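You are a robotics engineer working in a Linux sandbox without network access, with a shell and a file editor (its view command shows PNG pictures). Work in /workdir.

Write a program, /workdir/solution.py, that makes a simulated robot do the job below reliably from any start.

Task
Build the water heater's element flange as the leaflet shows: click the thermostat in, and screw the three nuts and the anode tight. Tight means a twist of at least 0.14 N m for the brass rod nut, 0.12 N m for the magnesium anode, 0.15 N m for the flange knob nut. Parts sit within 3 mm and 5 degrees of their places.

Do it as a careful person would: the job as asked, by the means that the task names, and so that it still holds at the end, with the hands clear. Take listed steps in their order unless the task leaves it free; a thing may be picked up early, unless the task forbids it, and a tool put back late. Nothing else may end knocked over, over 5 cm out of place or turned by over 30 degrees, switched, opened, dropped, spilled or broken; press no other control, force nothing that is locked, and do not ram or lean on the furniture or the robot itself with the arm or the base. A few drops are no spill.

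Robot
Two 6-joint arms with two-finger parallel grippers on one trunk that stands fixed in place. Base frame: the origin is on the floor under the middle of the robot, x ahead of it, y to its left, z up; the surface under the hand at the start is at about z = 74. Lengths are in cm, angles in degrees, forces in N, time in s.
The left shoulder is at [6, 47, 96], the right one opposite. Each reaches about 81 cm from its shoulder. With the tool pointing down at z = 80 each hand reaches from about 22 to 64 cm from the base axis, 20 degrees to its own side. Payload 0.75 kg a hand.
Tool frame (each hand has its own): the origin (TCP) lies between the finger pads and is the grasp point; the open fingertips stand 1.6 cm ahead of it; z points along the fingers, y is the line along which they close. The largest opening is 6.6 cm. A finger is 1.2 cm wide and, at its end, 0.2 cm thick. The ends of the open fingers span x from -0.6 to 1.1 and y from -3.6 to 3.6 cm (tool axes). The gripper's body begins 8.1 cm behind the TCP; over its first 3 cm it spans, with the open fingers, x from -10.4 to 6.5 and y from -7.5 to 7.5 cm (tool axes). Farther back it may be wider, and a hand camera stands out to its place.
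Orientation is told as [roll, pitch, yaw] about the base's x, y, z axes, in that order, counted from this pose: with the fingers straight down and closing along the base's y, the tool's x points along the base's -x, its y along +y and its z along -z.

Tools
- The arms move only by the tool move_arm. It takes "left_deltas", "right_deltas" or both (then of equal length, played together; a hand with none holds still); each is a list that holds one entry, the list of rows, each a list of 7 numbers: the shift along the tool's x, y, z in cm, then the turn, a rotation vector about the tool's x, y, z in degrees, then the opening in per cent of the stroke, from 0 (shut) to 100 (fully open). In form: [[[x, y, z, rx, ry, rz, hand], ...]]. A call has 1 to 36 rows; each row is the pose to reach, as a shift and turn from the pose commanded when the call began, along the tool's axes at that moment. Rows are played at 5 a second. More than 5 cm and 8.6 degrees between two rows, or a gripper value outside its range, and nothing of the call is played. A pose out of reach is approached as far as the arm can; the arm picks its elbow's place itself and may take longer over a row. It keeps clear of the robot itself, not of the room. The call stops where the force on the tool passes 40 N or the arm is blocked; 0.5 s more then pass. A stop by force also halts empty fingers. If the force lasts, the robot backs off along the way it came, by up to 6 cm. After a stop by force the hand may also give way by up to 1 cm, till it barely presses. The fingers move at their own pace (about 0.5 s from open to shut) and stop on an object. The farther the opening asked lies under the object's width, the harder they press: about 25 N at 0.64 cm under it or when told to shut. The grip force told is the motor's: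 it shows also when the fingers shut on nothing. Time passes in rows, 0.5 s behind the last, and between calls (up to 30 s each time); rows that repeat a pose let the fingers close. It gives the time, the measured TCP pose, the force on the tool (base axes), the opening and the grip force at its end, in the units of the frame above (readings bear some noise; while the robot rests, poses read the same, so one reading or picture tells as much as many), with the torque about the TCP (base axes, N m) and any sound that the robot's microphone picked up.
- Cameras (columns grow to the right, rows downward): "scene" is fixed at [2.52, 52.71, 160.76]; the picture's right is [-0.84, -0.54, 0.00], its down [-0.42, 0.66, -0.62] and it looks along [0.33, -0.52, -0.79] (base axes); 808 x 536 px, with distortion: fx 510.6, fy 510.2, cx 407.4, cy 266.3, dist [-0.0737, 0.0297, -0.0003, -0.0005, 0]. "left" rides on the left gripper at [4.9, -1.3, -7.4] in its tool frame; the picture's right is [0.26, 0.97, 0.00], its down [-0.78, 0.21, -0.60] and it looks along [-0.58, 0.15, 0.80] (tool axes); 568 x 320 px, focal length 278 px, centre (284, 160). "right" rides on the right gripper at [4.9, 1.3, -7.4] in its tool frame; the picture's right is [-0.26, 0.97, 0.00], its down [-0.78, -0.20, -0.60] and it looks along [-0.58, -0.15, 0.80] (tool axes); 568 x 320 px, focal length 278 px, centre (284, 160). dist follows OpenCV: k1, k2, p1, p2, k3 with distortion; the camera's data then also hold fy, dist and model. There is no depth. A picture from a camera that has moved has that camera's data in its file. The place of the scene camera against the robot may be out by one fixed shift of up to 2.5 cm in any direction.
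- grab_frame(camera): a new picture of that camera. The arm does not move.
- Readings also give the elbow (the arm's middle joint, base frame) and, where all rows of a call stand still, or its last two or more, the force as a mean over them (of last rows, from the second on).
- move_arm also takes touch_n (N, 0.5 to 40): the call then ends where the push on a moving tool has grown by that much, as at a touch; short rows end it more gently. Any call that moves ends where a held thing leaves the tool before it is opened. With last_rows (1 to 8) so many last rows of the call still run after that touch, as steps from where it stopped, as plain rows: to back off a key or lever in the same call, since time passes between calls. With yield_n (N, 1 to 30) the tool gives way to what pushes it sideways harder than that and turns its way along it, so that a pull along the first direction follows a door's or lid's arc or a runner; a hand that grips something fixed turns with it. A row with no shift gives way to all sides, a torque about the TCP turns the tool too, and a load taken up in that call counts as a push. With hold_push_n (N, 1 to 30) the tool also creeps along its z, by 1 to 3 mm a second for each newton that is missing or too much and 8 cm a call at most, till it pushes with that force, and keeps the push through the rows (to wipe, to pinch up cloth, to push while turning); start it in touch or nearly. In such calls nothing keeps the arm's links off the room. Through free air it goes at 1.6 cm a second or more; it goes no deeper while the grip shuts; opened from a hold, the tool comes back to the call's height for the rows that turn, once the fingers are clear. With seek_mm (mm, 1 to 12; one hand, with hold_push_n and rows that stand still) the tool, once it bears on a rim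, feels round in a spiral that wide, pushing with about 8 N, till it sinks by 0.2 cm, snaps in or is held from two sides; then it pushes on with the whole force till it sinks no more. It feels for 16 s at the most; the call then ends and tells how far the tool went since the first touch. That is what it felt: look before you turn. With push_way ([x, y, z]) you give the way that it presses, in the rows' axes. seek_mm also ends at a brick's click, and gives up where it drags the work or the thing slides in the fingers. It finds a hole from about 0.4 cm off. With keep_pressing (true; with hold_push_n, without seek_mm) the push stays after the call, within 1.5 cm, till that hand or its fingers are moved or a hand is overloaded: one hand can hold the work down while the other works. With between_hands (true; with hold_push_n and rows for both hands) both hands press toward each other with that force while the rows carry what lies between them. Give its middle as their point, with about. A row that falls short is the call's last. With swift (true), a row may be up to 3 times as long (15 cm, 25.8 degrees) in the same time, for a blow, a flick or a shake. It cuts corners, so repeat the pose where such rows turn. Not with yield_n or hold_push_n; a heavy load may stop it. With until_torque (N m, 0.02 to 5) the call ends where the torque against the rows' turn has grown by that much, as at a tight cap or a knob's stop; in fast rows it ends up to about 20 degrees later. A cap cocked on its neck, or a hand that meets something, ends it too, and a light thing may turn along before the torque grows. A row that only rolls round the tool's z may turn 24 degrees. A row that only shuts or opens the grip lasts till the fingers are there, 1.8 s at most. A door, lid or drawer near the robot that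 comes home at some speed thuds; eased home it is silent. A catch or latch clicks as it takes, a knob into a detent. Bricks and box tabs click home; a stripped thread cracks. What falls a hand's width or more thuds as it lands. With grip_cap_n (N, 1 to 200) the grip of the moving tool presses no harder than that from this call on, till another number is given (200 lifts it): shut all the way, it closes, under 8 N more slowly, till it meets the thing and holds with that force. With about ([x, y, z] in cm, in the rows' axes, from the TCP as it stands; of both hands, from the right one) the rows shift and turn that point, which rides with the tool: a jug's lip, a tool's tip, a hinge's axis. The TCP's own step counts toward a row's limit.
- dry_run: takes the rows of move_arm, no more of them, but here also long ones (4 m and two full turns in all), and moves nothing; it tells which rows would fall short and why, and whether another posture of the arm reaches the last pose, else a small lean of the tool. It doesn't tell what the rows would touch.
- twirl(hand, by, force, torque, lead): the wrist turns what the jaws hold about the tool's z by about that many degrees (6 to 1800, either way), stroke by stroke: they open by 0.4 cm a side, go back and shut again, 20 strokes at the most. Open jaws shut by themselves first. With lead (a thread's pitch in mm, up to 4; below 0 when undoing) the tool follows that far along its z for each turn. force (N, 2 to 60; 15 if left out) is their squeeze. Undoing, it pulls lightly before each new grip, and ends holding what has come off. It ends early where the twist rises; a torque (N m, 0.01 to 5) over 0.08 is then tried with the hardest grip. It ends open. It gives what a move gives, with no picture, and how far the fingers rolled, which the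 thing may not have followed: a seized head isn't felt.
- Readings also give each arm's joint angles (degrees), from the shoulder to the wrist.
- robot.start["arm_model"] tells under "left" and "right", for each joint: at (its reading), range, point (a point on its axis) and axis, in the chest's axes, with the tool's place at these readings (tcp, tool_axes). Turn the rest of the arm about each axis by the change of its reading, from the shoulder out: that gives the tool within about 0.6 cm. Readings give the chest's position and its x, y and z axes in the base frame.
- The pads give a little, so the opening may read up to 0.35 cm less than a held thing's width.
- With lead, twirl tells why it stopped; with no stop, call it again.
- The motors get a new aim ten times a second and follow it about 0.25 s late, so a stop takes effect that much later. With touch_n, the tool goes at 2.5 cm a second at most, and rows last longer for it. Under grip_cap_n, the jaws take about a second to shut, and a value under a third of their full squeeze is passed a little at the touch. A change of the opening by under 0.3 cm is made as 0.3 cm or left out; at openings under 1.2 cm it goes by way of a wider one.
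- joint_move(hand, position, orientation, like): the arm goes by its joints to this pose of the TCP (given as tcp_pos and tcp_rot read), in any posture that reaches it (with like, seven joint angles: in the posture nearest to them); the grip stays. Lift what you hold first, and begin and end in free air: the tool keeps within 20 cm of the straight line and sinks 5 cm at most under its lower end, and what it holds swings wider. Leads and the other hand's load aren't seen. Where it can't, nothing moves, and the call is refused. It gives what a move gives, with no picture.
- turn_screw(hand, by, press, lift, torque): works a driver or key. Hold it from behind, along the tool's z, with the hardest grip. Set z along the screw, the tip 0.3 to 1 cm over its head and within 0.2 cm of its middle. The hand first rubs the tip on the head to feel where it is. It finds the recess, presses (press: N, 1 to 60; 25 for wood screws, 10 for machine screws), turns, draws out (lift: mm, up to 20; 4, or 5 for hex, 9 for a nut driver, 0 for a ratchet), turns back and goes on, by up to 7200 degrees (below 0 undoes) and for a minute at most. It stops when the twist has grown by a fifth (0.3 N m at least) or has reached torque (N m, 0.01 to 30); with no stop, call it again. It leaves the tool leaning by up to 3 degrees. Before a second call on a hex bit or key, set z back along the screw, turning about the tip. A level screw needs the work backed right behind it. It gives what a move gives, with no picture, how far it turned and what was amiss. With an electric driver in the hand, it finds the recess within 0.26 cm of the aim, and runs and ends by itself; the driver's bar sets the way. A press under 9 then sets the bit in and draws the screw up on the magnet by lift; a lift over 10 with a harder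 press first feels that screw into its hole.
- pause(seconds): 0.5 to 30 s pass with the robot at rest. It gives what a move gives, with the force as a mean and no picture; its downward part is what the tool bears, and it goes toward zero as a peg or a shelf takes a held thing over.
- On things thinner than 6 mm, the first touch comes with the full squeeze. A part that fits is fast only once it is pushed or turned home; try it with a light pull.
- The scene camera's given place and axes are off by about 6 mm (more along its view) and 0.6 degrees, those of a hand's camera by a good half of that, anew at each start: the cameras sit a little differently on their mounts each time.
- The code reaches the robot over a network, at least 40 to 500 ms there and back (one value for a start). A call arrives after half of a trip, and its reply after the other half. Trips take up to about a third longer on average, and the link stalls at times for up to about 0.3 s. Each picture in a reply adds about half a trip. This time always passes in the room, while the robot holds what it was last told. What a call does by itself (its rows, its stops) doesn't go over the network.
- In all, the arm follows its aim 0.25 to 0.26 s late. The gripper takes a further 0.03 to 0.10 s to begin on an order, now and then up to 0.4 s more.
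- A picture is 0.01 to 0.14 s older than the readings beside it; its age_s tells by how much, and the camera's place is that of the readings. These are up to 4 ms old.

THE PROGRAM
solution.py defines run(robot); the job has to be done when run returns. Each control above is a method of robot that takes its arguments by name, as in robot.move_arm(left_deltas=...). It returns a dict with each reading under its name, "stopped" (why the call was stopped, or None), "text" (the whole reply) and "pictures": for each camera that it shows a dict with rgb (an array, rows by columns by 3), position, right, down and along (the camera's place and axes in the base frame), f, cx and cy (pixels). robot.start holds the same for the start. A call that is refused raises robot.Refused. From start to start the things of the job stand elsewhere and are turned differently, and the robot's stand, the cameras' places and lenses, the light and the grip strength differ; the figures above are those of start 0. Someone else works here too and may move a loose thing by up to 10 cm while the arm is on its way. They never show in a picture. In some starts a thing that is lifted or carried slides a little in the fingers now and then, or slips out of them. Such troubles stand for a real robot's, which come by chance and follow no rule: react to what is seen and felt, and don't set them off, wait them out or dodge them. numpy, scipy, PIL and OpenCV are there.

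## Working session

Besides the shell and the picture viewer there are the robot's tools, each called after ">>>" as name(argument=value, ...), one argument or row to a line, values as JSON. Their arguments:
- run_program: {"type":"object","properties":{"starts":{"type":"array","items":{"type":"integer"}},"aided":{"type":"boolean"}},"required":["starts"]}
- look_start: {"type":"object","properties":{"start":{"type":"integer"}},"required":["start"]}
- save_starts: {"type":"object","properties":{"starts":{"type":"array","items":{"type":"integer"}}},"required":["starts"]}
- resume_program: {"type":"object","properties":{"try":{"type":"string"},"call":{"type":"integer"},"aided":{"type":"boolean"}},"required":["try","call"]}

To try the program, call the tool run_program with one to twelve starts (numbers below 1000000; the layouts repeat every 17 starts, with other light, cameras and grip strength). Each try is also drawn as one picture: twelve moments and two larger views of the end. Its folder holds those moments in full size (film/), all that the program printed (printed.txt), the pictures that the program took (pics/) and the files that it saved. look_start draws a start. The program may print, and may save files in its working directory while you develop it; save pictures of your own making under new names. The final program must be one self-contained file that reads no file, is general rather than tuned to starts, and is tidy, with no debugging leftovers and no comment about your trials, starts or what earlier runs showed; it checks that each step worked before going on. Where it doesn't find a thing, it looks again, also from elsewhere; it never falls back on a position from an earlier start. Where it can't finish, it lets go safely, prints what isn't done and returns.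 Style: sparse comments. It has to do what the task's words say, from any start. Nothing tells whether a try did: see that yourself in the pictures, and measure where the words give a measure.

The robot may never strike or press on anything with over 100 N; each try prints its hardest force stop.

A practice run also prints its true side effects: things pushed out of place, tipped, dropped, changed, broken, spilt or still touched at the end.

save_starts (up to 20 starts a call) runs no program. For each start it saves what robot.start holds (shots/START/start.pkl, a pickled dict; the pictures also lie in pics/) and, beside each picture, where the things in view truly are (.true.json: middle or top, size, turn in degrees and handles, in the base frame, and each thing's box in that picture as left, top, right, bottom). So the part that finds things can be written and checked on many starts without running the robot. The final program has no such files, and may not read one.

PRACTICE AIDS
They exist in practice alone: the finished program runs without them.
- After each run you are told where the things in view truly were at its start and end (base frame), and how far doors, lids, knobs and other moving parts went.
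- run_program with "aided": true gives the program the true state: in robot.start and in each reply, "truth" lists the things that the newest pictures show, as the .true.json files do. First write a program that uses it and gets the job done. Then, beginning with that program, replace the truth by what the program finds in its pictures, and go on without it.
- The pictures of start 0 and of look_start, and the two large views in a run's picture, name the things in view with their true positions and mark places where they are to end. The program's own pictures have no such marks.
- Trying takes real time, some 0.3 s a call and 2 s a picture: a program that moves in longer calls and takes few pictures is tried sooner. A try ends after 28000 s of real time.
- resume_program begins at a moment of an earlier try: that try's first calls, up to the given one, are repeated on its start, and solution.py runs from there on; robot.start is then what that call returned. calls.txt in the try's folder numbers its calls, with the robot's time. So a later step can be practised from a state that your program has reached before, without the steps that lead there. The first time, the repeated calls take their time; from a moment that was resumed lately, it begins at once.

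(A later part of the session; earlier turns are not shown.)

```bash
cd /workdir; cat src/00_head.py src/10_arm.py
```

```text
"""Assembles the water heater's element flange in the order of its leaflet.

Lengths are in cm and angles in degrees. The arms are soft and their readings are
off by millimetres and degrees, so every part is steered by fitting its model to
the edges seen in the hand cameras.
"""
import itertools

import cv2
import numpy as np
from scipy.spatial import ConvexHull
from scipy.spatial.distance import cdist
from scipy.spatial.transform import Rotation

UP = np.array([0.0, 0.0, 1.0])
SIDES = ("left", "right")


def vec(*values):
    return np.array(values, float)


def unit(v):
    return v / np.maximum(np.linalg.norm(v, axis=-1, keepdims=True), 1e-9)


def turn(rotvec):
    return Rotation.from_rotvec(rotvec, degrees=True).as_matrix()


def rotvec(R):
    return Rotation.from_matrix(R).as_rotvec(degrees=True)


def rot_z(angle):
    c, s = np.cos(np.radians(angle)), np.sin(np.radians(angle))
    return np.array([[c, -s, 0], [s, c, 0], [0, 0, 1.0]])


def rot_y(angle):
    c, s = np.cos(np.radians(angle)), np.sin(np.radians(angle))
    return np.array([[c, 0, s], [0, 1.0, 0], [-s, 0, c]])


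def wrap(angle, period=360.0):
    return (angle + period / 2) % period - period / 2


def bearing(v):
    return np.degrees(np.arctan2(v[1], v[0]))


class Pose:
    def __init__(self, p=(0, 0, 0), R=None):
        self.p = np.array(p, float)
        self.R = np.eye(3) if R is None else np.array(R, float)

    def __matmul__(self, other):
        return Pose(self.p + self.R @ other.p, self.R @ other.R)

    def __call__(self, points):
        return np.asarray(points, float) @ self.R.T + self.p

    @property
    def inv(self):
        return Pose(-self.R.T @ self.p, self.R.T)

    @property
    def yaw(self):
        return bearing([self.R[0, 0] + self.R[1, 1], self.R[1, 0] - self.R[0, 1]])

    @property
    def lean(self):
        return np.degrees(np.arccos(np.clip(self.R[2, 2], -1, 1)))

    def shifted(self, d):
        return Pose(self.p + d, self.R)

    def turned(self, w, about=None):
        about, R = self.p if about is None else about, turn(w)
        return Pose(about + R @ (self.p - about), R @ self.R)

    def nudged(self, step):
        return Pose(self.p + step[:3], turn(step[3:]) @ self.R)

    def step_to(self, other):
        return np.r_[other.p - self.p, rotvec(other.R @ self.R.T)]

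    def toward(self, other, share):
        return self.nudged(self.step_to(other) * share)


# ---------------------------------------------------------------- the arms

DOWN = np.diag([-1.0, 1.0, -1.0])
UPPER_ARM, FOREARM, WRIST_TO_TCP = vec(5.955, 0, 30.0), 30.0, 19.97
JOINT_LOW, JOINT_HIGH = vec(-165, -95, 32, -160, 12, -165), vec(165, 66, 160, 160, 118, 165)
STIFFNESS = vec(1.0, 2.0, 2.0, 0.4, 0.6, 0.2)  # N m per degree
FULL_OPENING = 6.6


def tool_turn(heading, tilt):
    """Fingers tipped by tilt from straight down toward the heading, closing level."""
    return rot_z(heading) @ rot_y(-tilt) @ DOWN


class Trouble(Exception):
    """A step went wrong in a way that another attempt may mend."""


class Arm:
    """One arm in the frame of the work, with its errors, sag and friction learnt as it goes."""

    def __init__(self, robot, side):
        self.robot, self.side, self.sign = robot, side, -1 if side == "left" else 1
        self.shoulder = vec(*robot.start["chest position"]) + [6, -47 * self.sign, 0]
        self.base = Pose()
        # Joint offsets, then shift and turn of the stand, then of the camera on its mount.
        self.errors = np.zeros(18)
        self.doubt = np.diag(np.r_[1.5, 1, 1, 3.5, 1.5, 2.5, 3, 3, 1.5, 0.4, 0.4, 2, [0.06] * 3, [0.15] * 3] ** 2)
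        self.sag, self.friction = vec(0, 0.6, 0.4, 0, 0.1, 0), vec(0.2, 0.6, 0.6, 0.4, 0.4, 0.4)
        self.drag_doubt = np.tile(np.diag([0.3, 0.05]), (6, 1, 1))
        self.held = self.command = None
        self.grip, self.grip_cap = FULL_OPENING, 200
        self.read(robot.start)
        self.mount = self.told_mount = self.reading.inv @ camera_pose(robot.start["pictures"][side])
        self.aim, self.way, self.push = self.q, np.zeros(6), np.zeros(6)

    def read(self, reply):
        angles = Rotation.from_euler("xyz", reply[self.side + "_tcp_rot"], degrees=True)
        self.reading = Pose(reply[self.side + "_tcp_pos"], angles.as_matrix() @ DOWN)
        self.q = self.angles(self.reading.shifted(-self.shoulder))
        self.opening, self.reply = reply[self.side + "_opening"], reply

    def links(self, q):
        """Joint axes, elbow, wrist and tool pose, counted from the shoulder."""
        waist = rot_z(self.sign * q[0])
        elbow, forearm = waist @ rot_y(q[1]) @ UPPER_ARM, waist @ rot_y(q[1] + q[2])
        wrist, hand = elbow + FOREARM * forearm[:, 2], forearm @ rot_z(self.sign * q[3]) @ rot_y(q[4])
        axes = [self.sign * UP, waist[:, 1], waist[:, 1], self.sign * forearm[:, 2], hand[:, 1], self.sign * hand[:, 2]]
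        return axes, elbow, wrist, Pose(wrist + WRIST_TO_TCP * hand[:, 2], hand @ rot_z(self.sign * q[5]))

    def angles(self, pose):
        wrist, upper = pose.p - WRIST_TO_TCP * pose.R[:, 2], np.linalg.norm(UPPER_ARM)
        bend = np.arccos(np.clip((wrist @ wrist - upper ** 2 - FOREARM ** 2) / (2 * upper * FOREARM), -1, 1))
        fall = np.arctan2(np.hypot(*wrist[:2]), wrist[2]) - np.arctan2(FOREARM * np.sin(bend), upper + FOREARM * np.cos(bend))
        crank, waist = np.arctan2(UPPER_ARM[0], UPPER_ARM[2]), bearing(wrist)
        M = (rot_z(waist) @ rot_y(np.degrees(fall + bend))).T @ pose.R
        return vec(self.sign * waist, np.degrees(fall - crank), np.degrees(bend + crank), self.sign * bearing(M[:, 2]),
                   np.degrees(np.arccos(np.clip(M[2, 2], -1, 1))), self.sign * bearing([-M[2, 0], M[2, 1]]))

    def calibrate(self, errors):
        self.errors = errors
        self.stand = self.base.inv @ Pose(self.shoulder + errors[6:9], turn(errors[9:12]))
        self.eye = self.mount @ Pose(errors[12:15], turn(errors[15:]))

    def tool_at(self, q):
        return self.stand @ self.links(q + self.errors[:6])[3]

    @property
    def tool(self):
        return self.tool_at(self.q)

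    pose, chain = tool, []  # so that a held part can ride on the arm like on a node

    def solve(self, pose):
        return self.angles(self.stand.inv @ pose) - self.errors[:6]

    def slack(self, q):
        """Degrees by which the joints keep off their limits and off full stretch."""
        return np.minimum(np.asarray(q) - JOINT_LOW, JOINT_HIGH - np.asarray(q)).min()

    def line(self, start, end, about=None):
        """Joint path along a straight line, or on an arc that keeps the point about on one."""
        step = start.step_to(end)
        n = int(max(1, np.linalg.norm(step[:3]) / 1.5, np.linalg.norm(step[3:]) / 4))
        pivot = Pose() if about is None else Pose(start.inv(about))
        return [self.solve((start @ pivot).toward(end @ pivot, k / n) @ pivot.inv) for k in range(1, n + 1)]

    def lean_for(self, force, at=None, twist=0.0):
        """Joint offsets under which the tool presses with a force at a point and twists about the vertical."""
        axes, elbow, wrist, tool = self.links(self.aim)
        point, force = tool.p if at is None else self.stand.inv(at), self.stand.R.T @ force
        pivots = [np.zeros(3), np.zeros(3), elbow, wrist, wrist, wrist]
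        return vec(*[a @ (np.cross(point - p, force) / 100 + twist * UP) for a, p in zip(axes, pivots)]) / STIFFNESS

    def anchor(self):
        """Gives the arm a known command; a stop leaves it with an unknown one."""
        self.aim, self.way, self.push = self.q, np.zeros(6), np.zeros(6)
        pose = self.links(self.q - self.sag)[3].shifted(self.shoulder)
        angles = Rotation.from_matrix(pose.R @ DOWN).as_euler("xyz", degrees=True)
        try:
            self.read(self.robot.joint_move(hand=self.side, position=pose.p.tolist(), orientation=angles.tolist()))
        except self.robot.Refused:
            pass
        self.command = pose

    def play(self, path, pace=2.5, grip=None, push=None, rest=1, free=True, **options):
        """Runs through joint positions at pace cm a row, leading each joint by its sag and friction."""
        if self.command is None:
            self.anchor()
        stations, since = [], self.aim
        for q in path:
            step = self.links(since)[3].step_to(self.links(q)[3])
            length = max(np.linalg.norm(step[:3]), np.linalg.norm(step[3:]) / 2.2, np.abs(q - since).max() / 3)
            n = int(np.ceil(max(length / pace, 1e-3)))
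            stations += [since + (q - since) * k / n for k in range(1, n + 1)]
            since = q
        self.grip = self.grip if grip is None else float(np.clip(grip, 0, FULL_OPENING))
        push = np.zeros(6) if push is None else push
        ramp = int(np.abs(push - self.push).max() / 0.8)
        stations += [since] * max(ramp - len(stations), not stations)
        leans = np.linspace(self.push, push, len(stations) + 1)[1:]
        commands, run = [], np.zeros(6)
        for q, lean in zip(stations, leans):
            move = q - self.aim
            run = np.where(move * run < 0, 0, run) + move
            self.aim, self.way = q, np.clip(self.way + move / 0.04, -1, 1)
            commands.append(self.links(q - self.sag + self.way * self.friction + lean)[3].shifted(self.shoulder))
        self.push = push
        self.send(commands + commands[-1:] * rest, options)
        if free and not push.any():
            self.learn_drag(np.abs(run) > 1.0)

    def send(self, commands, options):
        poses = []
        for before, pose in zip([self.command] + commands, commands):
            step = before.step_to(pose)
            n = int(max(np.linalg.norm(step[:3]) / 4.8, np.linalg.norm(step[3:]) / 8.4)) + 1
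            poses += [before.toward(pose, k / n) for k in range(1, n + 1)]
        for first in range(0, len(poses), 36):
            steps = [self.command.inv @ pose for pose in poses[first:first + 36]]
            rows = [np.r_[s.p, rotvec(s.R), 100 * self.grip / FULL_OPENING].round(4).tolist() for s in steps]
            reply = self.robot.move_arm(**{self.side + "_deltas": [rows]}, **options)
            self.read(reply)
            self.command = poses[first + len(rows) - 1]
            if reply["stopped"]:
                self.command, self.aim = None, self.q
                raise Trouble(f"the {self.side} arm stopped: {reply['stopped']}")

    def learn_drag(self, moved):
        """A Kalman step on each moved joint's sag and friction."""
        miss = self.q - self.aim
        for j in np.flatnonzero(moved & (np.abs(miss) < 4)):
            P, h = self.drag_doubt[j] + np.diag([0.01, 0.001]), vec(1, -self.way[j])
            gain = P @ h / (h @ P @ h + (0.3 if j in (3, 5) else 0.03))
            self.sag[j] += gain[0] * miss[j]
            self.friction[j] = np.clip(self.friction[j] + gain[1] * miss[j], 0.05, 1.3)
            self.drag_doubt[j] = P - np.outer(gain, h @ P)

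    def glide(self, pose, **options):
        self.play(self.line(self.tool_at(self.aim), pose), **options)

    def slide(self, *offsets, rest=1, **options):
        """Shifts the command through offsets; the robot plays pure shifts more exactly than turns."""
        if self.command is None:
            self.anchor()
        self.aim = self.solve(self.tool_at(self.aim).shifted(offsets[-1]))
        self.send([self.command.shifted(self.stand.R.T @ d) for d in offsets + offsets[-1:] * rest], options)

    def settle(self, pose, tolerance=0.04, point=(0, 0, 0), tries=5, sway=0.5):
        """Comes down on a pose again and again, always by the same way, so that friction repeats itself."""
        goal, aside = pose(point), sway * unit(np.cross(UP, pose.p - self.stand.p))
        if np.abs(self.tool.step_to(pose)[3:]).max() > 0.6 or np.linalg.norm(self.tool(point) - goal) > 0.6:
            self.play([self.solve(pose.shifted(2 * UP)), self.solve(pose.shifted(0.3 * UP))], pace=1.2)
        for attempt in range(tries + 1):
            miss = self.tool(point) - goal
            if attempt == tries or attempt and np.linalg.norm(miss * [1, 1, 0.3]) < tolerance:
                return miss
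            mend = -miss * (0.5, 1, 0.8, 0.6)[min(attempt, 3)]
            top = mend + 2.4 * UP + aside
            self.slide(top, top, mend + 1.4 * UP, mend + 0.6 * UP, mend + 0.2 * UP, mend)
            self.aim = self.solve(pose)

    def squeeze(self, opening, cap=None):
        """Opens or shuts the fingers while the arm stays as it is."""
        self.grip, options = float(np.clip(opening, 0, FULL_OPENING)), {}
        if cap not in (None, self.grip_cap):
            self.grip_cap = options["grip_cap_n"] = cap
        self.slide(np.zeros(3), **options)
```

```bash
cd /workdir; cat src/20_fit.py src/25_hand.py
```

```text
# ---------------------------------------------------------------- fitting models to pictures

# Colour mixes that rise toward the inside of a thing; "any" takes every edge.
TONES = {"dark": (-0.33, -0.34, -0.33), "light": (0.33, 0.34, 0.33), "red": (0.9, -1.1, 0.0),
         "blue": (-0.7, -0.3, 1.25), "brass": (0.7, 0.5, -1.6), "any": None}


class Solid:
    """An upright cylinder (r), box (r a pair) or regular prism (sides) of a model."""

    def __init__(self, x, y, z0, z1, r, tone="any", rims="top bottom side", sides=0, phase=0.0, hole=False):
        self.centre, self.z0, self.z1, self.r = vec(x, y), z0, z1, r
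        self.tone, self.rims, self.hole = tone, rims.split(), hole
        self.round = np.isscalar(r) and not sides
        if np.isscalar(r):
            a = np.radians(phase) + np.arange(sides or 20) * 2 * np.pi / (sides or 20)
            self.corners = self.centre + r * np.c_[np.cos(a), np.sin(a)]
        else:
            self.corners = self.centre + vec(*r) * [(1, 1), (-1, 1), (-1, -1), (1, -1)]
        run = np.roll(self.corners, -1, 0) - self.corners
        self.normals = unit(np.c_[run[:, 1], -run[:, 0], 0 * run[:, 0]])
        reach = (self.normals[:, :2] * self.corners).sum(1)
        self.planes = np.r_[np.c_[self.normals, 0.03 - reach], [[0, 0, 1, 0.03 - z1], [0, 0, -1, z0 + 0.03]]]

    def outline(self, eye, gap):
        """Rows of point, tangent, outward direction and rim number of the outline seen from eye."""
        if self.round:
            n = int(np.clip(2 * np.pi * self.r / gap, 10, 120))
            a = np.arange(n) * 2 * np.pi / n
            out = np.c_[np.cos(a), np.sin(a), 0 * a]
            ring = self.centre + self.r * out[:, :2]
            to_eye = eye[:2] - self.centre
            half = np.arccos(min(1.0, self.r / max(np.linalg.norm(to_eye), 1e-6)))
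            a = np.arctan2(to_eye[1], to_eye[0]) + vec(-half, half) if half else vec()
            post_out = np.c_[np.cos(a), np.sin(a), 0 * a]
            posts = self.centre + self.r * post_out[:, :2]
        else:
            ring, out = [], []
            for a, b, normal in zip(self.corners, np.roll(self.corners, -1, 0), self.normals):
                n = max(1, int(np.linalg.norm(b - a) / gap))
                ring += list(a + (b - a) * (np.arange(n)[:, None] + 1) / (n + 1))
                out += [normal] * n
            ring, out = np.array(ring), np.array(out)
            facing = ((eye[:2] - self.corners) * self.normals[:, :2]).sum(1) > 0
            edge = facing != np.roll(facing, 1)
            posts, post_out = self.corners[edge], unit(self.normals + np.roll(self.normals, 1, 0))[edge]
        front = ((eye[:2] - ring) * out[:, :2]).sum(1) > 0
        along = np.cross(UP, out)
        parts = [np.zeros((0, 10))]
        for number, name, z, up in ((0, "top", self.z1, 1), (1, "bottom", self.z0, -1)):
            face_seen = (eye[2] - z) * up > 0
            if self.hole:
                use, outward = np.full(len(ring), face_seen), out
            else:
                use, outward = front != face_seen, out + up * UP
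                if name == "top" and "face" in self.rims and face_seen:
                    use, outward = use | front, out
            if name in self.rims:
                parts.append(np.c_[ring, np.full(len(ring), z), along, outward, np.full(len(ring), number)][use])
        if "side" in self.rims and not self.hole:
            n = max(1, int((self.z1 - self.z0) / gap))
            z = self.z0 + (self.z1 - self.z0) * (np.arange(n) + 1) / (n + 1)
            for post, outward in zip(posts, post_out):
                parts.append(np.c_[np.tile(post, (n, 1)), z, np.tile(np.r_[UP, outward, 2], (n, 1))])
        return np.concatenate(parts)


def crossed(planes, eye, points):
    """Which sight lines from eye to points pass through the convex body with these planes."""
    a = planes[:, :3] @ eye + planes[:, 3]
    slope = (points - eye) @ planes[:, :3].T
    t = -a / np.where(np.abs(slope) < 1e-9, 1e-9, slope)
    enter = np.where(slope <= -1e-9, t, 0).max(1)
    leave = np.where(slope > -1e-9, t, 1).min(1)
    return np.maximum(enter, 0) < np.minimum(leave, 1)


class Node:
    """A camera or thing whose pose is refined; with a parent it rides on that node."""

    def __init__(self, pose, sigma=None, parent=None, solids=(), screens=()):
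        self.local, self.parent, self.solids = pose, parent, solids
        self.prior = pose
        self.info = self.cov = None
        if sigma is not None:
            sigma = np.asarray(sigma, float)
            self.info = np.linalg.inv(sigma) if sigma.ndim == 2 else np.diag(sigma ** -2.0)
        self.screens = [s.planes for s in solids if not s.hole] + list(screens)

    @property
    def pose(self):
        return self.parent.pose @ self.local if self.parent else self.local

    @property
    def chain(self):
        return ([self] if self.info is not None else []) + (self.parent.chain if self.parent else [])

    def local_of(self, pose):
        return self.parent.pose.inv @ pose if self.parent else pose

    def nudge(self, step):
        self.local = self.local_of(self.pose.nudged(step))

    def strain(self):
        return (self.parent.pose @ self.prior if self.parent else self.prior).step_to(self.pose)


def camera_pose(picture):
    axes = np.c_[picture["right"], picture["down"], picture["along"]]
    return Pose(picture["position"], Rotation.from_matrix(axes).as_matrix())


class View:
    def __init__(self, picture, node):
        self.node, self.rgb, self.screens = node, np.asarray(picture["rgb"]), []
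        self.focal = vec(picture["f"], picture.get("fy", picture["f"]))
        self.middle = vec(picture["cx"], picture["cy"]) - 0.5
        self.dist = np.asarray(picture.get("dist", np.zeros(5)), float)
        self.size = vec(*self.rgb.shape[1::-1])
        smooth = cv2.GaussianBlur(self.rgb.astype(np.float32), (0, 0), 0.7)
        self.smooth = smooth * (130.0 / max(np.percentile(smooth[::4, ::4, 1], 70), 40.0))

    def project(self, points):
        c = self.node.pose.inv(points)
        u = c[..., :2] / np.maximum(c[..., 2:], 0.05)
        r2 = np.minimum((u ** 2).sum(-1, keepdims=True), 2.0)
        return u * (1 + self.dist[0] * r2 + self.dist[1] * r2 ** 2) * self.focal + self.middle

    def ray(self, pixels):
        u = d = (np.asarray(pixels, float) - self.middle) / self.focal
        for _ in range(5):
            r2 = (u ** 2).sum(-1, keepdims=True)
            u = d / (1 + self.dist[0] * r2 + self.dist[1] * r2 ** 2)
        return unit(np.concatenate([u, np.ones_like(u[..., :1])], -1)) @ self.node.pose.R.T

    def on_level(self, pixels, z):
        ray, eye = self.ray(pixels), self.node.pose.p
        return eye + ray * (z - eye[2]) / np.minimum(ray[..., 2:], -0.02)

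    def sample(self, pixels, image=None):
        flat = pixels.reshape(len(pixels), -1, 2).astype(np.float32)
        values = cv2.remap(self.smooth if image is None else image, flat, None, cv2.INTER_LINEAR,
                           borderMode=cv2.BORDER_REPLICATE)
        return values.reshape(pixels.shape[:-1] + values.shape[2:])

    def sees(self, points, nodes, border=4):
        pixels, pose = self.project(points), self.node.pose
        seen = ((pixels > border) & (pixels < self.size - 1 - border)).all(1) & (pose.inv(points)[:, 2] > 1)
        for node in nodes:
            if node.screens and seen.any():
                back = node.pose.inv
                eye, local = back(pose.p), back(points[seen])
                seen[seen] = ~np.any([crossed(planes, eye, local) for planes in node.screens], 0)
        return seen


class Edges:
    """The model edges that one view should show."""

    def __init__(self, view, things, screens, spacing=4.0):
        eye, rows = view.node.pose.p, [np.zeros((0, 13))]
        for i, thing in enumerate(things):
            pose = thing.pose
            local_eye = pose.inv(eye)
            for j, solid in enumerate(thing.solids):
                if solid.rims:
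                    far = np.linalg.norm(local_eye - np.r_[solid.centre, np.clip(local_eye[2], solid.z0, solid.z1)])
                    o = solid.outline(local_eye, max(far, 6.0) * spacing / view.focal[0])
                    labels = np.tile([i, j, list(TONES).index(solid.tone)], (len(o), 1))
                    rows.append(np.c_[pose(o[:, :3]), o[:, 3:6] @ pose.R.T, o[:, 6:9] @ pose.R.T, o[:, 9], labels])
        rows = np.concatenate(rows)
        rows = rows[view.sees(rows[:, :3], [*things, *screens, *view.screens])]
        self.view, self.things, self.points, self.outward = view, things, rows[:, :3], rows[:, 6:9]
        self.rim, self.thing, self.solid, self.tone = rows[:, 9:].T.astype(int)
        self.pixels = view.project(self.points)
        self.along = unit(view.project(self.points + 0.01 * rows[:, 3:6]) - self.pixels)
        normal = self.along[:, ::-1] * [1, -1]
        side = ((view.project(self.points + 0.01 * self.outward) - self.pixels) * normal).sum(1)
        self.normal = normal * np.where(side < 0, -1, 1)[:, None]

    def response(self, drop):
        """Edge strength from the fall in colour toward the outside, per sample and its tone."""
        strength = np.linalg.norm(drop, axis=-1) * 0.58
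        for number, mix in enumerate(TONES.values()):
            if mix:
                strength[self.tone == number] = drop[self.tone == number] @ np.float32(mix)
        return strength

    def match(self, reach):
        """Finds the best edge within reach pixels along each normal."""
        self.offset = self.strength = np.zeros(len(self.pixels))
        if not len(self.pixels):
            return self
        s = np.arange(-reach - 1.5, reach + 1.75, 0.5)
        line = self.pixels[:, None] + self.normal[:, None] * s[:, None]
        profile = sum(self.view.sample(line + self.along[:, None] * t) for t in (-1.3, 0, 1.3)) / 3
        r, s = self.response(profile[:, :-2] - profile[:, 2:]), s[1:-1]
        peak = (r[:, 1:-1] >= r[:, :-2]) & (r[:, 1:-1] > r[:, 2:]) & (r[:, 1:-1] > 0)
        value = np.where(peak, r[:, 1:-1] / (np.abs(r[:, 1:-1]) + 6) * np.exp(-(s[1:-1] / (reach + 0.5)) ** 2), 0)
        k, i = value.argmax(1) + 1, np.arange(len(r))
        a, b, c = r[i, k - 1], r[i, k], r[i, k + 1]
        self.offset = s[k] + 0.5 * np.clip(0.5 * (c - a) / np.maximum(2 * b - a - c, 1e-6), -0.5, 0.5)
        self.strength = np.where(value.max(1) > 0, b * b / (b * b + 16), 0)
        return self

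    def jacobian(self, nodes):
        """How each sample moves along its normal with the shift and turn of each node."""
        grad = np.stack([((self.view.project(self.points + 0.002 * e) - self.pixels) * self.normal).sum(1) / 0.002
                         for e in np.eye(3)], 1)
        J = np.zeros((len(grad), 6 * len(nodes)))
        for k, node in enumerate(nodes):
            sign = vec(*[node in thing.chain for thing in self.things])[self.thing] - (node in self.view.node.chain)
            lever = np.radians(np.cross(self.points - node.pose.p, grad))
            J[:, 6 * k:6 * k + 6] = np.c_[grad, lever] * sign[:, None]
        return J

    def support(self, *things):
        """Count and share of the things' samples that lie on an edge."""
        mine = np.isin(self.thing, [self.things.index(thing) for thing in things])
        hits = (self.strength * (np.abs(self.offset) < 1.1))[mine].sum()
        return hits, hits / max(mine.sum(), 1)

    def best_shift(self, reach, rolls=(0,), mask=None):
        """The shift and roll of the samples in the picture that puts most of them on edges."""
        view, use = self.view, np.ones(len(self.pixels), bool) if mask is None else mask
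        if use.sum() < 6:
            return np.zeros(2), 0.0, 0.0
        soft = cv2.GaussianBlur(view.smooth, (0, 0), 1.0)
        gx, gy = cv2.Sobel(soft, -1, 1, 0, scale=0.125), cv2.Sobel(soft, -1, 0, 1, scale=0.125)
        steps = np.arange(-reach, reach + 0.1, 2.0 if reach > 14 else 1.0)
        shifts = np.stack(np.meshgrid(steps, steps), -1).reshape(-1, 2)
        centre, best = self.pixels[use].mean(0), (-1.0, None, None)
        for roll in rolls:
            spin = rot_z(roll)[:2, :2]
            at = ((self.pixels - centre) @ spin.T + centre)[:, None] + shifts
            normal = (self.normal @ spin.T).astype(np.float32)[:, None, None]
            dx, dy = view.sample(at, gx), view.sample(at, gy)
            r = self.response(-dx * normal[..., 0] - dy * normal[..., 1])
            r = np.maximum(r - 0.6 * np.linalg.norm(dx * normal[..., 1] - dy * normal[..., 0], axis=-1), 0)
            score = (r / (r + 3))[use].mean(0) * (1 - 0.15 * (shifts ** 2).sum(1) / reach ** 2)
            if score.max() > best[0]:
                best = (score.max(), shifts[score.argmax()], roll)
        return best[1], best[2], best[0]


def swing_camera(view, things, screens, reach, rolls=(0,)):
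    """Turns the camera so that the things' outlines fall roughly on their edges."""
    edges = Edges(view, things, screens, 7.0)
    shift, roll, score = edges.best_shift(reach, rolls)
    if score:
        centre = edges.pixels.mean(0)
        goal = (edges.pixels - centre) @ rot_z(roll)[:2, :2].T + centre + shift
        swing = Rotation.align_vectors(view.ray(edges.pixels), view.ray(goal))[0]
        view.node.nudge(np.r_[0, 0, 0, swing.as_rotvec(degrees=True)])
    return score


def refine(views, things, screens=(), reaches=(6, 4, 3, 2, 2)):
    """Moves all free nodes till the outlines lie on the pictures' edges; gives the last matches."""
    nodes = list(dict.fromkeys(n for owner in [v.node for v in views] + list(things) for n in owner.chain))
    for reach in reaches:
        found = [Edges(view, things, screens).match(reach) for view in views]
        J = np.concatenate([e.jacobian(nodes) for e in found])
        offset, strength = np.concatenate([e.offset for e in found]), np.concatenate([e.strength for e in found])
        prior = np.zeros((J.shape[1],) * 2)
        for k, node in enumerate(nodes):
            prior[6 * k:6 * k + 6, 6 * k:6 * k + 6] = node.info
        pull, step = prior @ np.concatenate([node.strain() for node in nodes]), np.zeros(J.shape[1])
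        for scale in vec(0.8, 0.5, 0.35, 0.25, 0.25) * reach:
            weight = 0.7 * strength / (1 + ((offset - J @ step) / scale) ** 2) ** 2
            H = J.T @ (J * weight[:, None]) + prior
            step = np.linalg.solve(H, J.T @ (weight * offset) - pull)
        cov = np.linalg.inv(H)
        for k in sorted(range(len(nodes)), key=lambda k: -len(nodes[k].chain)):
            nodes[k].nudge(step[6 * k:6 * k + 6])
            nodes[k].cov = cov[6 * k:6 * k + 6, 6 * k:6 * k + 6]
    return [Edges(view, things, screens).match(2) for view in views]


# ---------------------------------------------------------------- the shape of the hand

# Cross sections of a finger in the tool frame: z, then its span in x and in y from the opening.
FINGER = np.array([(1.7, -0.2, 0.8, 0.0, 0.2), (-1.3, -1.25, 1.4, 0.25, 1.5), (-3.2, -1.9, 2.2, 0.4, 2.3),
                   (-5.6, -2.8, 2.9, 0.5, 2.7), (-8.0, -2.2, 2.2, 0.0, 2.7)])
BODY_BOXES = (((-2.2, 2.2), (-7.5, 7.5), (-10.6, -8.1)), ((-10.4, -2), (-2.2, 2.2), (-14.5, -9.3)),
              ((-3.5, 3), (-3.2, 3.2), (-24, -10)))


class FingerEdge:
    """A straight edge of a finger; it stands in for a solid when the camera is fitted to its hand."""
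    tone, rims, hole, centre, z0, z1 = "dark", ["top"], True, vec(0, 0), 0, 0

    def __init__(self, a, b, outward):
        self.a, self.b, self.outward = a, b, outward

    def outline(self, eye, gap):
        n = int(np.linalg.norm(self.b - self.a) / gap)
        points = self.a + (self.b - self.a) * np.linspace(0.15, 0.85, n)[:, None]
        return np.c_[points, np.tile(np.r_[unit(self.b - self.a), self.outward, 0], (n, 1))]


def finger_edges(opening):
    edges = []
    for flip in (vec(1, 1, 1), vec(1, -1, 1)):
        a, b = vec(-0.21, opening / 2 + 0.03, 1.625) * flip, vec(0.79, opening / 2 + 0.07, 1.71) * flip
        edges += [FingerEdge(a, b, UP), FingerEdge(a, a + vec(-1.05, 0.285, -3) * flip, vec(-1, -1, 0) * flip),
                  FingerEdge(b, b + vec(0.47, 1.19, -2.5) * flip, vec(1, 1, 0) * flip)]
    return edges


def finger_corners(sections, opening, side):
    return [(x, side * (opening / 2 + y), z) for z, x0, x1, y0, y1 in sections for x in (x0, x1) for y in (y0, y1)]


def hand_screens(opening):
    """Convex pieces of the hand that block a camera's sight."""
    pieces = [finger_corners(FINGER[k:k + 2], opening, side) for k in range(3) for side in (1, -1)]
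    pieces += [list(itertools.product(*box)) for box in BODY_BOXES]
    return [np.unique(ConvexHull(p).equations.round(4), axis=0) - [0, 0, 0, 0.1] for p in pieces]


def hand_balls(opening, sign):
    """Balls (x, y, z, radius) that fill the hand, fine at the fingertips."""
    balls = []
    for z in (1.6, 1.1, 0.6, 0.0, -0.7, -1.5, -2.4, -3.4, -4.5, -5.6, -7.0):
        x0, x1, y0, y1 = (np.interp(-z, -FINGER[:, 0], column) for column in FINGER.T[1:])
        r = (y1 - y0) / 2
        for x in np.linspace(x0 + 0.8 * r, x1 - 0.8 * r, 3 if z > -1 else 4):
            balls += [(x, side * (opening / 2 + y0 + r), z, r) for side in (1, -1)]
    balls += [(x, y, -9.3, 1.5) for x in (-1.0, 1.0) for y in np.linspace(-6.4, 6.4, 8)]
    balls += [(x, y, z, 1.8) for x, z in ((-5, -12.5), (-7.2, -11), (-8.8, -11.8), (-7.8, -13)) for y in (-0.8, 0.8)]
    balls += [(-0.3, 0, z, 3.2) for z in np.arange(-12, -23, -2.5)]
    return np.array(balls + [(5.8, 1.5 * sign, -8.6, 1.4), (3.6, 1.2 * sign, -9, 0.8)])


def fit_mount(arm, pictures):
    """Finds where the camera truly sits from the open fingers in its pictures."""
    camera = Node(arm.mount, [0.3, 0.3, 0.6, 0.3, 0.3, 0.3])
    views = [View(picture, camera) for picture in pictures]
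    for view in views:
        view.smooth = np.clip(view.smooth, 30, 70) * 2
    hand = Node(Pose(), solids=finger_edges(arm.opening))
    found = refine(views, [hand], reaches=(22, 16, 10, 6, 4, 3, 2))
    if np.mean([edges.support(hand)[1] for edges in found]) > 0.5:
        arm.mount = camera.pose
    else:
        arm.doubt[12:15, 12:15] = np.eye(3) * 0.4 ** 2
```

```bash
cd /workdir; cat src/30_parts.py src/40_cell.py src/50_grasp.py
```

```text
# ---------------------------------------------------------------- the parts

# The frame of the work has its origin under the middle of the carrier, on the board.
BOARD_HEIGHT, TABLE = 74.9, -0.9
ROD, SOCKET, BOSS, STUDS = vec(0, 1.2), vec(-3.4, -2.0), vec(1.2, -3.1), (vec(0, 7), vec(0, -7))
PEDESTAL_TOP, ROD_TOP, STUD_TOP, BLOCK_HEIGHT = 3.4, 17.8, 5.4, 2.6


def post(x, y, r, z0, z1, ring=0.0):
    return (x, y, 0, 0, ring, r, z0, z1)


def slab(x0, x1, y0, y1, z0, z1):
    return ((x0 + x1) / 2, (y0 + y1) / 2, (x1 - x0) / 2, (y1 - y0) / 2, 0, 0, z0, z1)


def bulk_gap(bulk, balls):
    """Distance of each ball from the nearest of some posts, rings and slabs."""
    d = np.abs(balls[:, None, :2] - bulk[:, :2]) - bulk[:, 2:4]
    a = np.linalg.norm(np.maximum(d, 0), axis=-1) + np.minimum(d.max(-1), 0)
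    a = np.where(bulk[:, 4] > 0, np.abs(a - bulk[:, 4]), a) - bulk[:, 5]
    b = np.maximum(bulk[:, 6] - balls[:, 2:3], balls[:, 2:3] - bulk[:, 7])
    return (np.hypot(np.maximum(a, 0), np.maximum(b, 0)) + np.minimum(np.maximum(a, b), 0)).min(1) - balls[:, 3]


FACE = "top bottom side face"
# For each kind: the solids whose edges show, and the bulk that takes up room.
SHAPES = {
    "carrier": ([Solid(0, 0, 0, 0.76, (6, 9), "dark"), Solid(*ROD, 1, PEDESTAL_TOP, 2.41, "light", FACE),
                 Solid(*ROD, PEDESTAL_TOP, 17.6, 0.276, "any", "top side"),
                 *[Solid(*s, 1, 3.5, 0.8, "any", "side", 6) for s in STUDS],
                 *[Solid(*s, 3.5, 5.2, 0.27, "any", "top side") for s in STUDS],
                 Solid(*SOCKET, 1, 1.48, (1.3, 1.59), "light", "top face"),
                 Solid(*SOCKET, 1, 1.48, (0.99, 1.3), "dark", "top", hole=True)],
                [slab(-6, 6, -9, 9, 0, 1), post(*ROD, 2.45, 1, PEDESTAL_TOP), post(*ROD, 0.3, 1, ROD_TOP),
                 post(*SOCKET, 2, 1, 1.5), *[post(*s, 0.8, 1, 3.5) for s in STUDS],
                 *[post(*s, 0.3, 1, STUD_TOP) for s in STUDS]]),
    "block": ([Solid(0, 0, 0.1, 2.45, 2.3), Solid(0, 0, 0, BLOCK_HEIGHT, 0.4, "dark", "top bottom", hole=True)],
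              [post(0, 0, 2.3, 0, BLOCK_HEIGHT)]),
    "nut": ([Solid(0, 0, 0.25, 1.33, 1.17, "brass"), Solid(0, 0, 0, 1.4, 0.31, "dark", "top bottom", hole=True)],
            [post(0, 0, 1.25, 0, 1.4)]),
    "knob": ([Solid(0, 0, 0.3, 2.3, 1.22, "red"), Solid(0, 0, 0, 2.4, 0.42, "dark", "top", hole=True)],
             [post(0, 0, 1.3, 0, 2.4)]),
    "thermostat": ([Solid(0, 0, 0, 2.15, (0.98, 1.28), "red"), Solid(0, 0, 2.2, 12.4, 0.24, "red", "top side")],
                   [slab(-1, 1, -1.3, 1.3, 0, 2.2), post(0, 0, 0.25, 2.2, 12.5)]),
    "tray": ([Solid(0, 0, 0, 0.63, (1.74, 2.03), "any", FACE)], [slab(-1.75, 1.75, -2.05, 2.05, 0, 0.65)]),
    "flange": ([Solid(0, 0, 0.05, 0.25, 8.17, "blue"), Solid(0, 0, 0.3, 1.18, 4.53, "any", "top face"),
                Solid(*ROD, 1.2, 15.3, 2.64, "any", "top side"), Solid(*SOCKET, 1.2, 10.8, 0.54, "any", "side"),
                Solid(*BOSS, 1.2, 2.3, 0.815, "light", "top face", 6), Solid(*BOSS, 1.2, 2.3, 0.41, "dark", "top", hole=True),
                *[Solid(*s, 0, 0.25, 0.45, "any", "top", hole=True) for s in STUDS]],
               [post(0, 0, 8.15, 0, 0.25), post(0, 0, 4.6, 0, 1.2), post(*ROD, 2.65, 0, 15.6), post(*SOCKET, 0.55, 0, 11.4),
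                post(*BOSS, 0.82, 0, 2.3)]),
    "gasket": ([Solid(0, 0, 0, 1.2, 5.58, "dark")], [post(0, 0, 0.47, 0, 1.2, ring=5.13)]),
    "anode": ([Solid(0, 0, 1.5, 18.4, 1.05)], [post(0, 0, 1.05, 0, 18.5)]),
    "cup": ([Solid(0, 0, 0, 4.4, 2.39, "red")], [post(0, 0, 0.6, 0, 4.5, ring=1.8)]),
}


class Part(Node):
    def __init__(self, kind, pose):
        solids, bulk = SHAPES[kind]
        super().__init__(pose, solids=solids)
        self.kind, self.bulk = kind, np.array(bulk, float)
        self.seated = self.datum = False
        self.height = self.bulk[:, 7].max()
        self.radius = (np.linalg.norm(np.abs(self.bulk[:, :2]) + self.bulk[:, 2:4], axis=1) + self.bulk[:, 4:6].sum(1)).max()

    def put(self, pose, sigma=None, parent=None):
        """Sets the pose and how far a fit may move it; without sigma it is fixed."""
        self.parent = parent
        self.local = self.prior = self.local_of(pose)
        self.info = None if sigma is None else np.diag(np.asarray(sigma, float) ** -2)

    @property
    def middle(self):
        return self.pose([0, 0, self.height / 2])

    def gap(self, balls):
        gaps = np.full(len(balls), 9.0)
        near = np.linalg.norm(balls[:, :3] - self.middle, axis=1) < np.hypot(self.radius, self.height / 2) + 4 + balls[:, 3]
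        gaps[near] = bulk_gap(self.bulk, np.c_[self.pose.inv(balls[near, :3]), balls[near, 3]])
        return gaps

    def balls(self):
        """Points on its skin, as balls in its own frame."""
        balls = []
        for x, y, hx, hy, ring, r, z0, z1 in self.bulk:
            reach = np.hypot(hx, hy) + ring + r
            a = np.linspace(0, 2 * np.pi, int(6 + 3 * reach), endpoint=False)
            for z in np.linspace(z0, z1, int(2 + (z1 - z0) / 3)):
                balls.append(np.c_[x + reach * np.cos(a), y + reach * np.sin(a), 0 * a + z, 0 * a])
        return np.concatenate(balls)


# ---------------------------------------------------------------- the work cell

REST = vec(12, -22, 112, 0, 80, 12)
CLEAR_SIGHT = vec(-0.69, -0.12, 0.71)  # from the right camera, just past the fingertips


def moved(balls, pose):
    return np.c_[pose(balls[:, :3]), balls[:, 3]]


class Cell:
    """Both arms and all that stands round them: moves clear of things and looks at them."""

    def __init__(self, robot):
        self.robot, self.arms = robot, [Arm(robot, side) for side in SIDES]
        self.carrier = Part("carrier", Pose())
        self.carrier.seated = self.carrier.datum = True
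        self.parts = [self.carrier]
        self.random = np.random.default_rng(0)
        for arm in self.arms:
            fit_mount(arm, [robot.start["pictures"][arm.side]])
        self.set_origin(Pose([48, 0, BOARD_HEIGHT]))

    def set_origin(self, origin):
        for arm in self.arms:
            arm.base = origin
            arm.calibrate(arm.errors)
        front = origin.inv([0, 0, 0])[0]
        board, table = slab(-21, 15, -45, 45, -9, 0), slab(-30, 60, -80, 80, -9, TABLE)
        platform = slab(front - 40, front + 17.7, -70, 70, 2.5, 8.5)
        leaflet = [slab(17.5 + 0.3 * z, 40, -32, 32, z, z + 6) for z in range(-1, 26, 6)]
        walls = [slab(-60, 60, 66, 80, -9, 90), slab(-60, 60, -80, -66, -9, 90)]
        self.ground, self.room = np.array([board, table]), np.array([board, table, platform, *leaflet, *walls])

    def other(self, arm):
        return self.arms[arm is self.arms[0]]

    def arm_balls(self, arm, q, hand):
        _, elbow, wrist, tool = arm.links(q + arm.errors[:6])
        limbs = np.r_[np.linspace(elbow / 3, elbow, 4), np.linspace(elbow, wrist, 8)[1:]]
        return moved(np.r_[moved(hand, tool), np.c_[limbs, np.full(len(limbs), 3.6)]], arm.stand)

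    def gaps(self, arm, path, opening=None, ignore=(), load=None):
        """For each joint position, the distance of each ball of the arm (and its load) from all else."""
        hand = hand_balls(arm.grip if opening is None else opening, arm.sign)
        if load is None and arm.held:
            load = moved(arm.held.balls(), arm.held.local)
        hand = hand if load is None else np.r_[load, hand]
        balls = np.concatenate([self.arm_balls(arm, q, hand) for q in path])
        gaps = bulk_gap(self.room, balls)
        for part in self.parts:
            if part is not arm.held and part not in ignore:
                gaps = np.minimum(gaps, part.gap(balls))
        other = self.other(arm)
        theirs = self.arm_balls(other, other.aim, hand_balls(other.grip, other.sign)[::3])
        return np.minimum(gaps, (cdist(balls[:, :3], theirs[:, :3]) - theirs[:, 3]).min(1) - balls[:, 3] - 2.5).reshape(len(path), -1)

    def leg_gap(self, arm, a, b):
        """The least gap on the way from a to b, as a share of the gap that its ends allow."""
        n = int(np.abs(b - a).max() / 2.2) + 3
        gaps = self.gaps(arm, np.linspace(a, b, n))
        ends = np.minimum(gaps[0] + 0.3 * np.arange(n)[:, None], gaps[-1] + 0.3 * np.arange(n)[::-1, None])
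        return (gaps - np.minimum(0.8 * ends - 0.1, 2.0)).min()

    def travel(self, arm, goal, grip=None):
        """Goes to a joint position, over or round whatever is in the way."""
        def detours(q):
            tool = arm.tool_at(q)
            poses = [tool.shifted(h * UP - back * tool.R[:, 2]) for h, back in ((5, 0), (2, 6), (12, 0), (12, 7), (22, 2), (24, 9))]
            found = [np.clip(arm.solve(pose), JOINT_LOW, JOINT_HIGH) for pose in poses]
            return [q] + [v for v in found if np.abs(v - q).max() < 75 and self.gaps(arm, [v]).min() > 1.5]

        if np.abs(goal - arm.aim).max() > 0.01 and self.leg_gap(arm, arm.aim, goal) < 0:
            outs = [v for v in detours(arm.aim) if self.leg_gap(arm, arm.aim, v) >= 0]
            ins = [v for v in detours(goal) if self.leg_gap(arm, v, goal) >= 0]
            middles = [[], *[[v] for v in (REST, (REST + goal) / 2 - [0, 15, 0, 0, 0, 0], REST + [35, 0, -20, 0, 10, 0])]]
            routes = [[arm.aim, a, *m, b, goal] for a in outs for b in ins for m in middles]
            routes.sort(key=lambda r: np.linalg.norm(np.diff(r, axis=0) * [1, 1, 1, 0.3, 0.3, 0.2], axis=1).sum())
            for route in routes:
                if all(self.leg_gap(arm, a, b) >= 0 for a, b in zip(route[1:-2], route[2:-1])):
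                    corners = [q for a, b in zip(route[:-2], route[1:-1]) if np.abs(b - a).max() > 0.01 for q in (b, b)]
                    return arm.play(corners + [goal], grip=grip)
            if np.abs(self.other(arm).aim - REST).max() > 1 and goal is not REST:
                self.travel(self.other(arm), REST)
                return self.travel(arm, goal, grip)
            raise Trouble(f"no free way for the {arm.side} arm")
        arm.play([goal], grip=grip)

    def view_pose(self, arm, point, heading, tilt, distance):
        R = tool_turn(heading, tilt)
        return Pose(point - R @ (unit(CLEAR_SIGHT * [1, arm.sign, 1]) * distance + arm.eye.p), R)

    def hand_node(self, arm):
        return Node(arm.tool, screens=hand_screens(arm.opening))

    def snap(self, arm):
        """A picture with its camera placed by the arm's model."""
        picture = self.robot.grab_frame(camera=arm.side)["pictures"][arm.side]
        arm.q = arm.angles((camera_pose(picture) @ arm.told_mount.inv).shifted(-arm.shoulder))
        view = View(picture, Node(arm.tool @ arm.eye))
        view.arm, view.q, view.opening = arm, arm.q, arm.opening
        view.others = [self.hand_node(self.other(arm))]
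        view.hand = Node(arm.eye.inv, parent=view.node, screens=hand_screens(arm.opening))
        return view

    def screens(self, view, things):
        return [part for part in self.parts if part not in things] + [view.hand] + view.others

    def camera_model(self, view):
        """Pose of the view's camera by the arm's model, and its change with each of the arm's errors."""
        arm, errors = view.arm, view.arm.errors
        poses = []
        for step in np.r_[np.eye(18) * 0.01, np.zeros((1, 18))]:
            arm.calibrate(errors + step)
            poses.append(arm.tool_at(view.q) @ arm.eye)
        return poses[-1], np.array([poses[-1].step_to(pose) / 0.01 for pose in poses[:-1]]).T

    def learn_from(self, view, reach=0):
        """Fits the camera to the seated parts and takes the result into the arm's model."""
        arm, (pose, J) = view.arm, self.camera_model(view)
        spread = J @ arm.doubt @ J.T + np.diag(vec(0.035, 0.035, 0.035, 0.1, 0.1, 0.1) ** 2)
        node, things = view.node, [part for part in self.parts if part.datum]
        screens = self.screens(view, things)
        node.local, node.prior, node.info = pose, pose, np.linalg.inv(spread)
        if reach:
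            swing_camera(view, things, screens, reach, (-4, 0, 4))
        edges = refine([view], things, screens, (10, 8, 6, 4, 3, 2) if reach else (5, 3, 2, 2))[0]
        hits, share = edges.support(*things)
        miss = pose.step_to(node.pose)
        locked = hits > 20 and share > 0.55 and miss @ node.info @ miss < 60
        if locked:
            gain = arm.doubt @ J.T @ node.info
            arm.doubt = arm.doubt - gain @ (spread - node.cov) @ gain.T
            arm.calibrate(arm.errors + gain @ miss)
        else:
            node.local = pose
        node.info = None
        view.score = hits, share, miss
        return locked

    def look(self, arm):
        view = self.snap(arm)
        self.learn_from(view)
        view.screens = [view.hand] + view.others
        return view

    def fit(self, part, views, sigma, reaches=(10, 7, 5, 3, 2)):
        """Moves the part onto its outline in the views; gives count and share of the edges found."""
        part.put(part.pose, sigma, part.parent)
        found = refine(views, [part], [other for other in self.parts if other is not part], reaches)
        part.put(part.pose, None, part.parent)
        hits = sum(edges.support(part)[0] for edges in found)
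        self.found = found
        return hits, hits / max(1, sum(len(edges.pixels) for edges in found))

    def in_sight(self, arm, q, points, ignore=()):
        """The share of the points that the arm's camera would see from q."""
        eye, hidden = (arm.tool_at(q) @ arm.eye).p, np.zeros(len(points), bool)
        for node in [part for part in self.parts if part not in ignore] + [self.hand_node(self.other(arm))]:
            back = node.pose.inv
            hidden |= np.any([crossed(planes, back(eye), back(points)) for planes in node.screens], 0)
        return 1 - hidden.mean()

    def find_view(self, arm, part, point, heading, tilt, distance, spread=(0, 12, -12, 25, -25, 40, -40)):
        """Joint position nearest to the wished view from which the point of the part shows."""
        wishes = itertools.product(spread, (0, 8, -8, 16, -16, 25, -25, 35), (0, 2.5, 5, 9, 14))
        marks = point + np.r_[np.eye(3), -np.eye(3)] * 0.6
        for dh, dt, dd in sorted(wishes, key=lambda w: abs(w[0]) / 12 + abs(w[1]) / 12 + w[2] / 2.5):
            q = arm.solve(self.view_pose(arm, point, heading + dh, tilt + dt, distance + dd))
            if arm.slack(q) > 0 and self.gaps(arm, [q], FULL_OPENING).min() > 1.2 and self.in_sight(arm, q, marks, [part]) > 0.6:
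                return q
        raise Trouble(f"the {arm.side} camera cannot get a view of the {part.kind}")


# ---------------------------------------------------------------- taking hold of parts

FINGERTIP = vec(0.79, 0, 1.71)  # the lowest corner of a tilted finger


class Grip:
    """A way to hold a part: the tool's pose in the part's frame, and the part's width there."""

    def __init__(self, heading, tilt, low, width, ahead=0.2, aside=0.0, cost=0.0):
        R, spot = tool_turn(heading, tilt), rot_z(heading) @ [ahead, aside, low]
        self.pose = Pose(spot - R @ FINGERTIP, R)
        self.heading, self.tilt, self.low, self.width, self.cost = heading, tilt, low, width, cost
        self.opening = min(FULL_OPENING, width + 1.5)


def roominess(cell, arm, poses, opening, ignore, load=None):
    """About 1 where the hand has room and reach to spare at all the poses, below 0 where it has none."""
    path = [arm.solve(pose) for pose in poses]
    slack = arm.slack(path)
    if slack < 0:
        return -1.0
    gaps = cell.gaps(arm, path, opening, ignore, np.zeros((0, 4)) if load is None else load)
    from_tip = np.linalg.norm(hand_balls(opening, arm.sign)[:, :3] - FINGERTIP * [0, 0, 1], axis=1) - opening / 2
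    wanted = np.full(gaps.shape[1], 1.5)
    wanted[:len(from_tip)] = np.clip(0.15 + 0.11 * from_tip, 0.25, 1.5)
    return min((gaps / wanted).min() * 1.6 - 0.6, 0.5 + slack / 30, 1.0)
```

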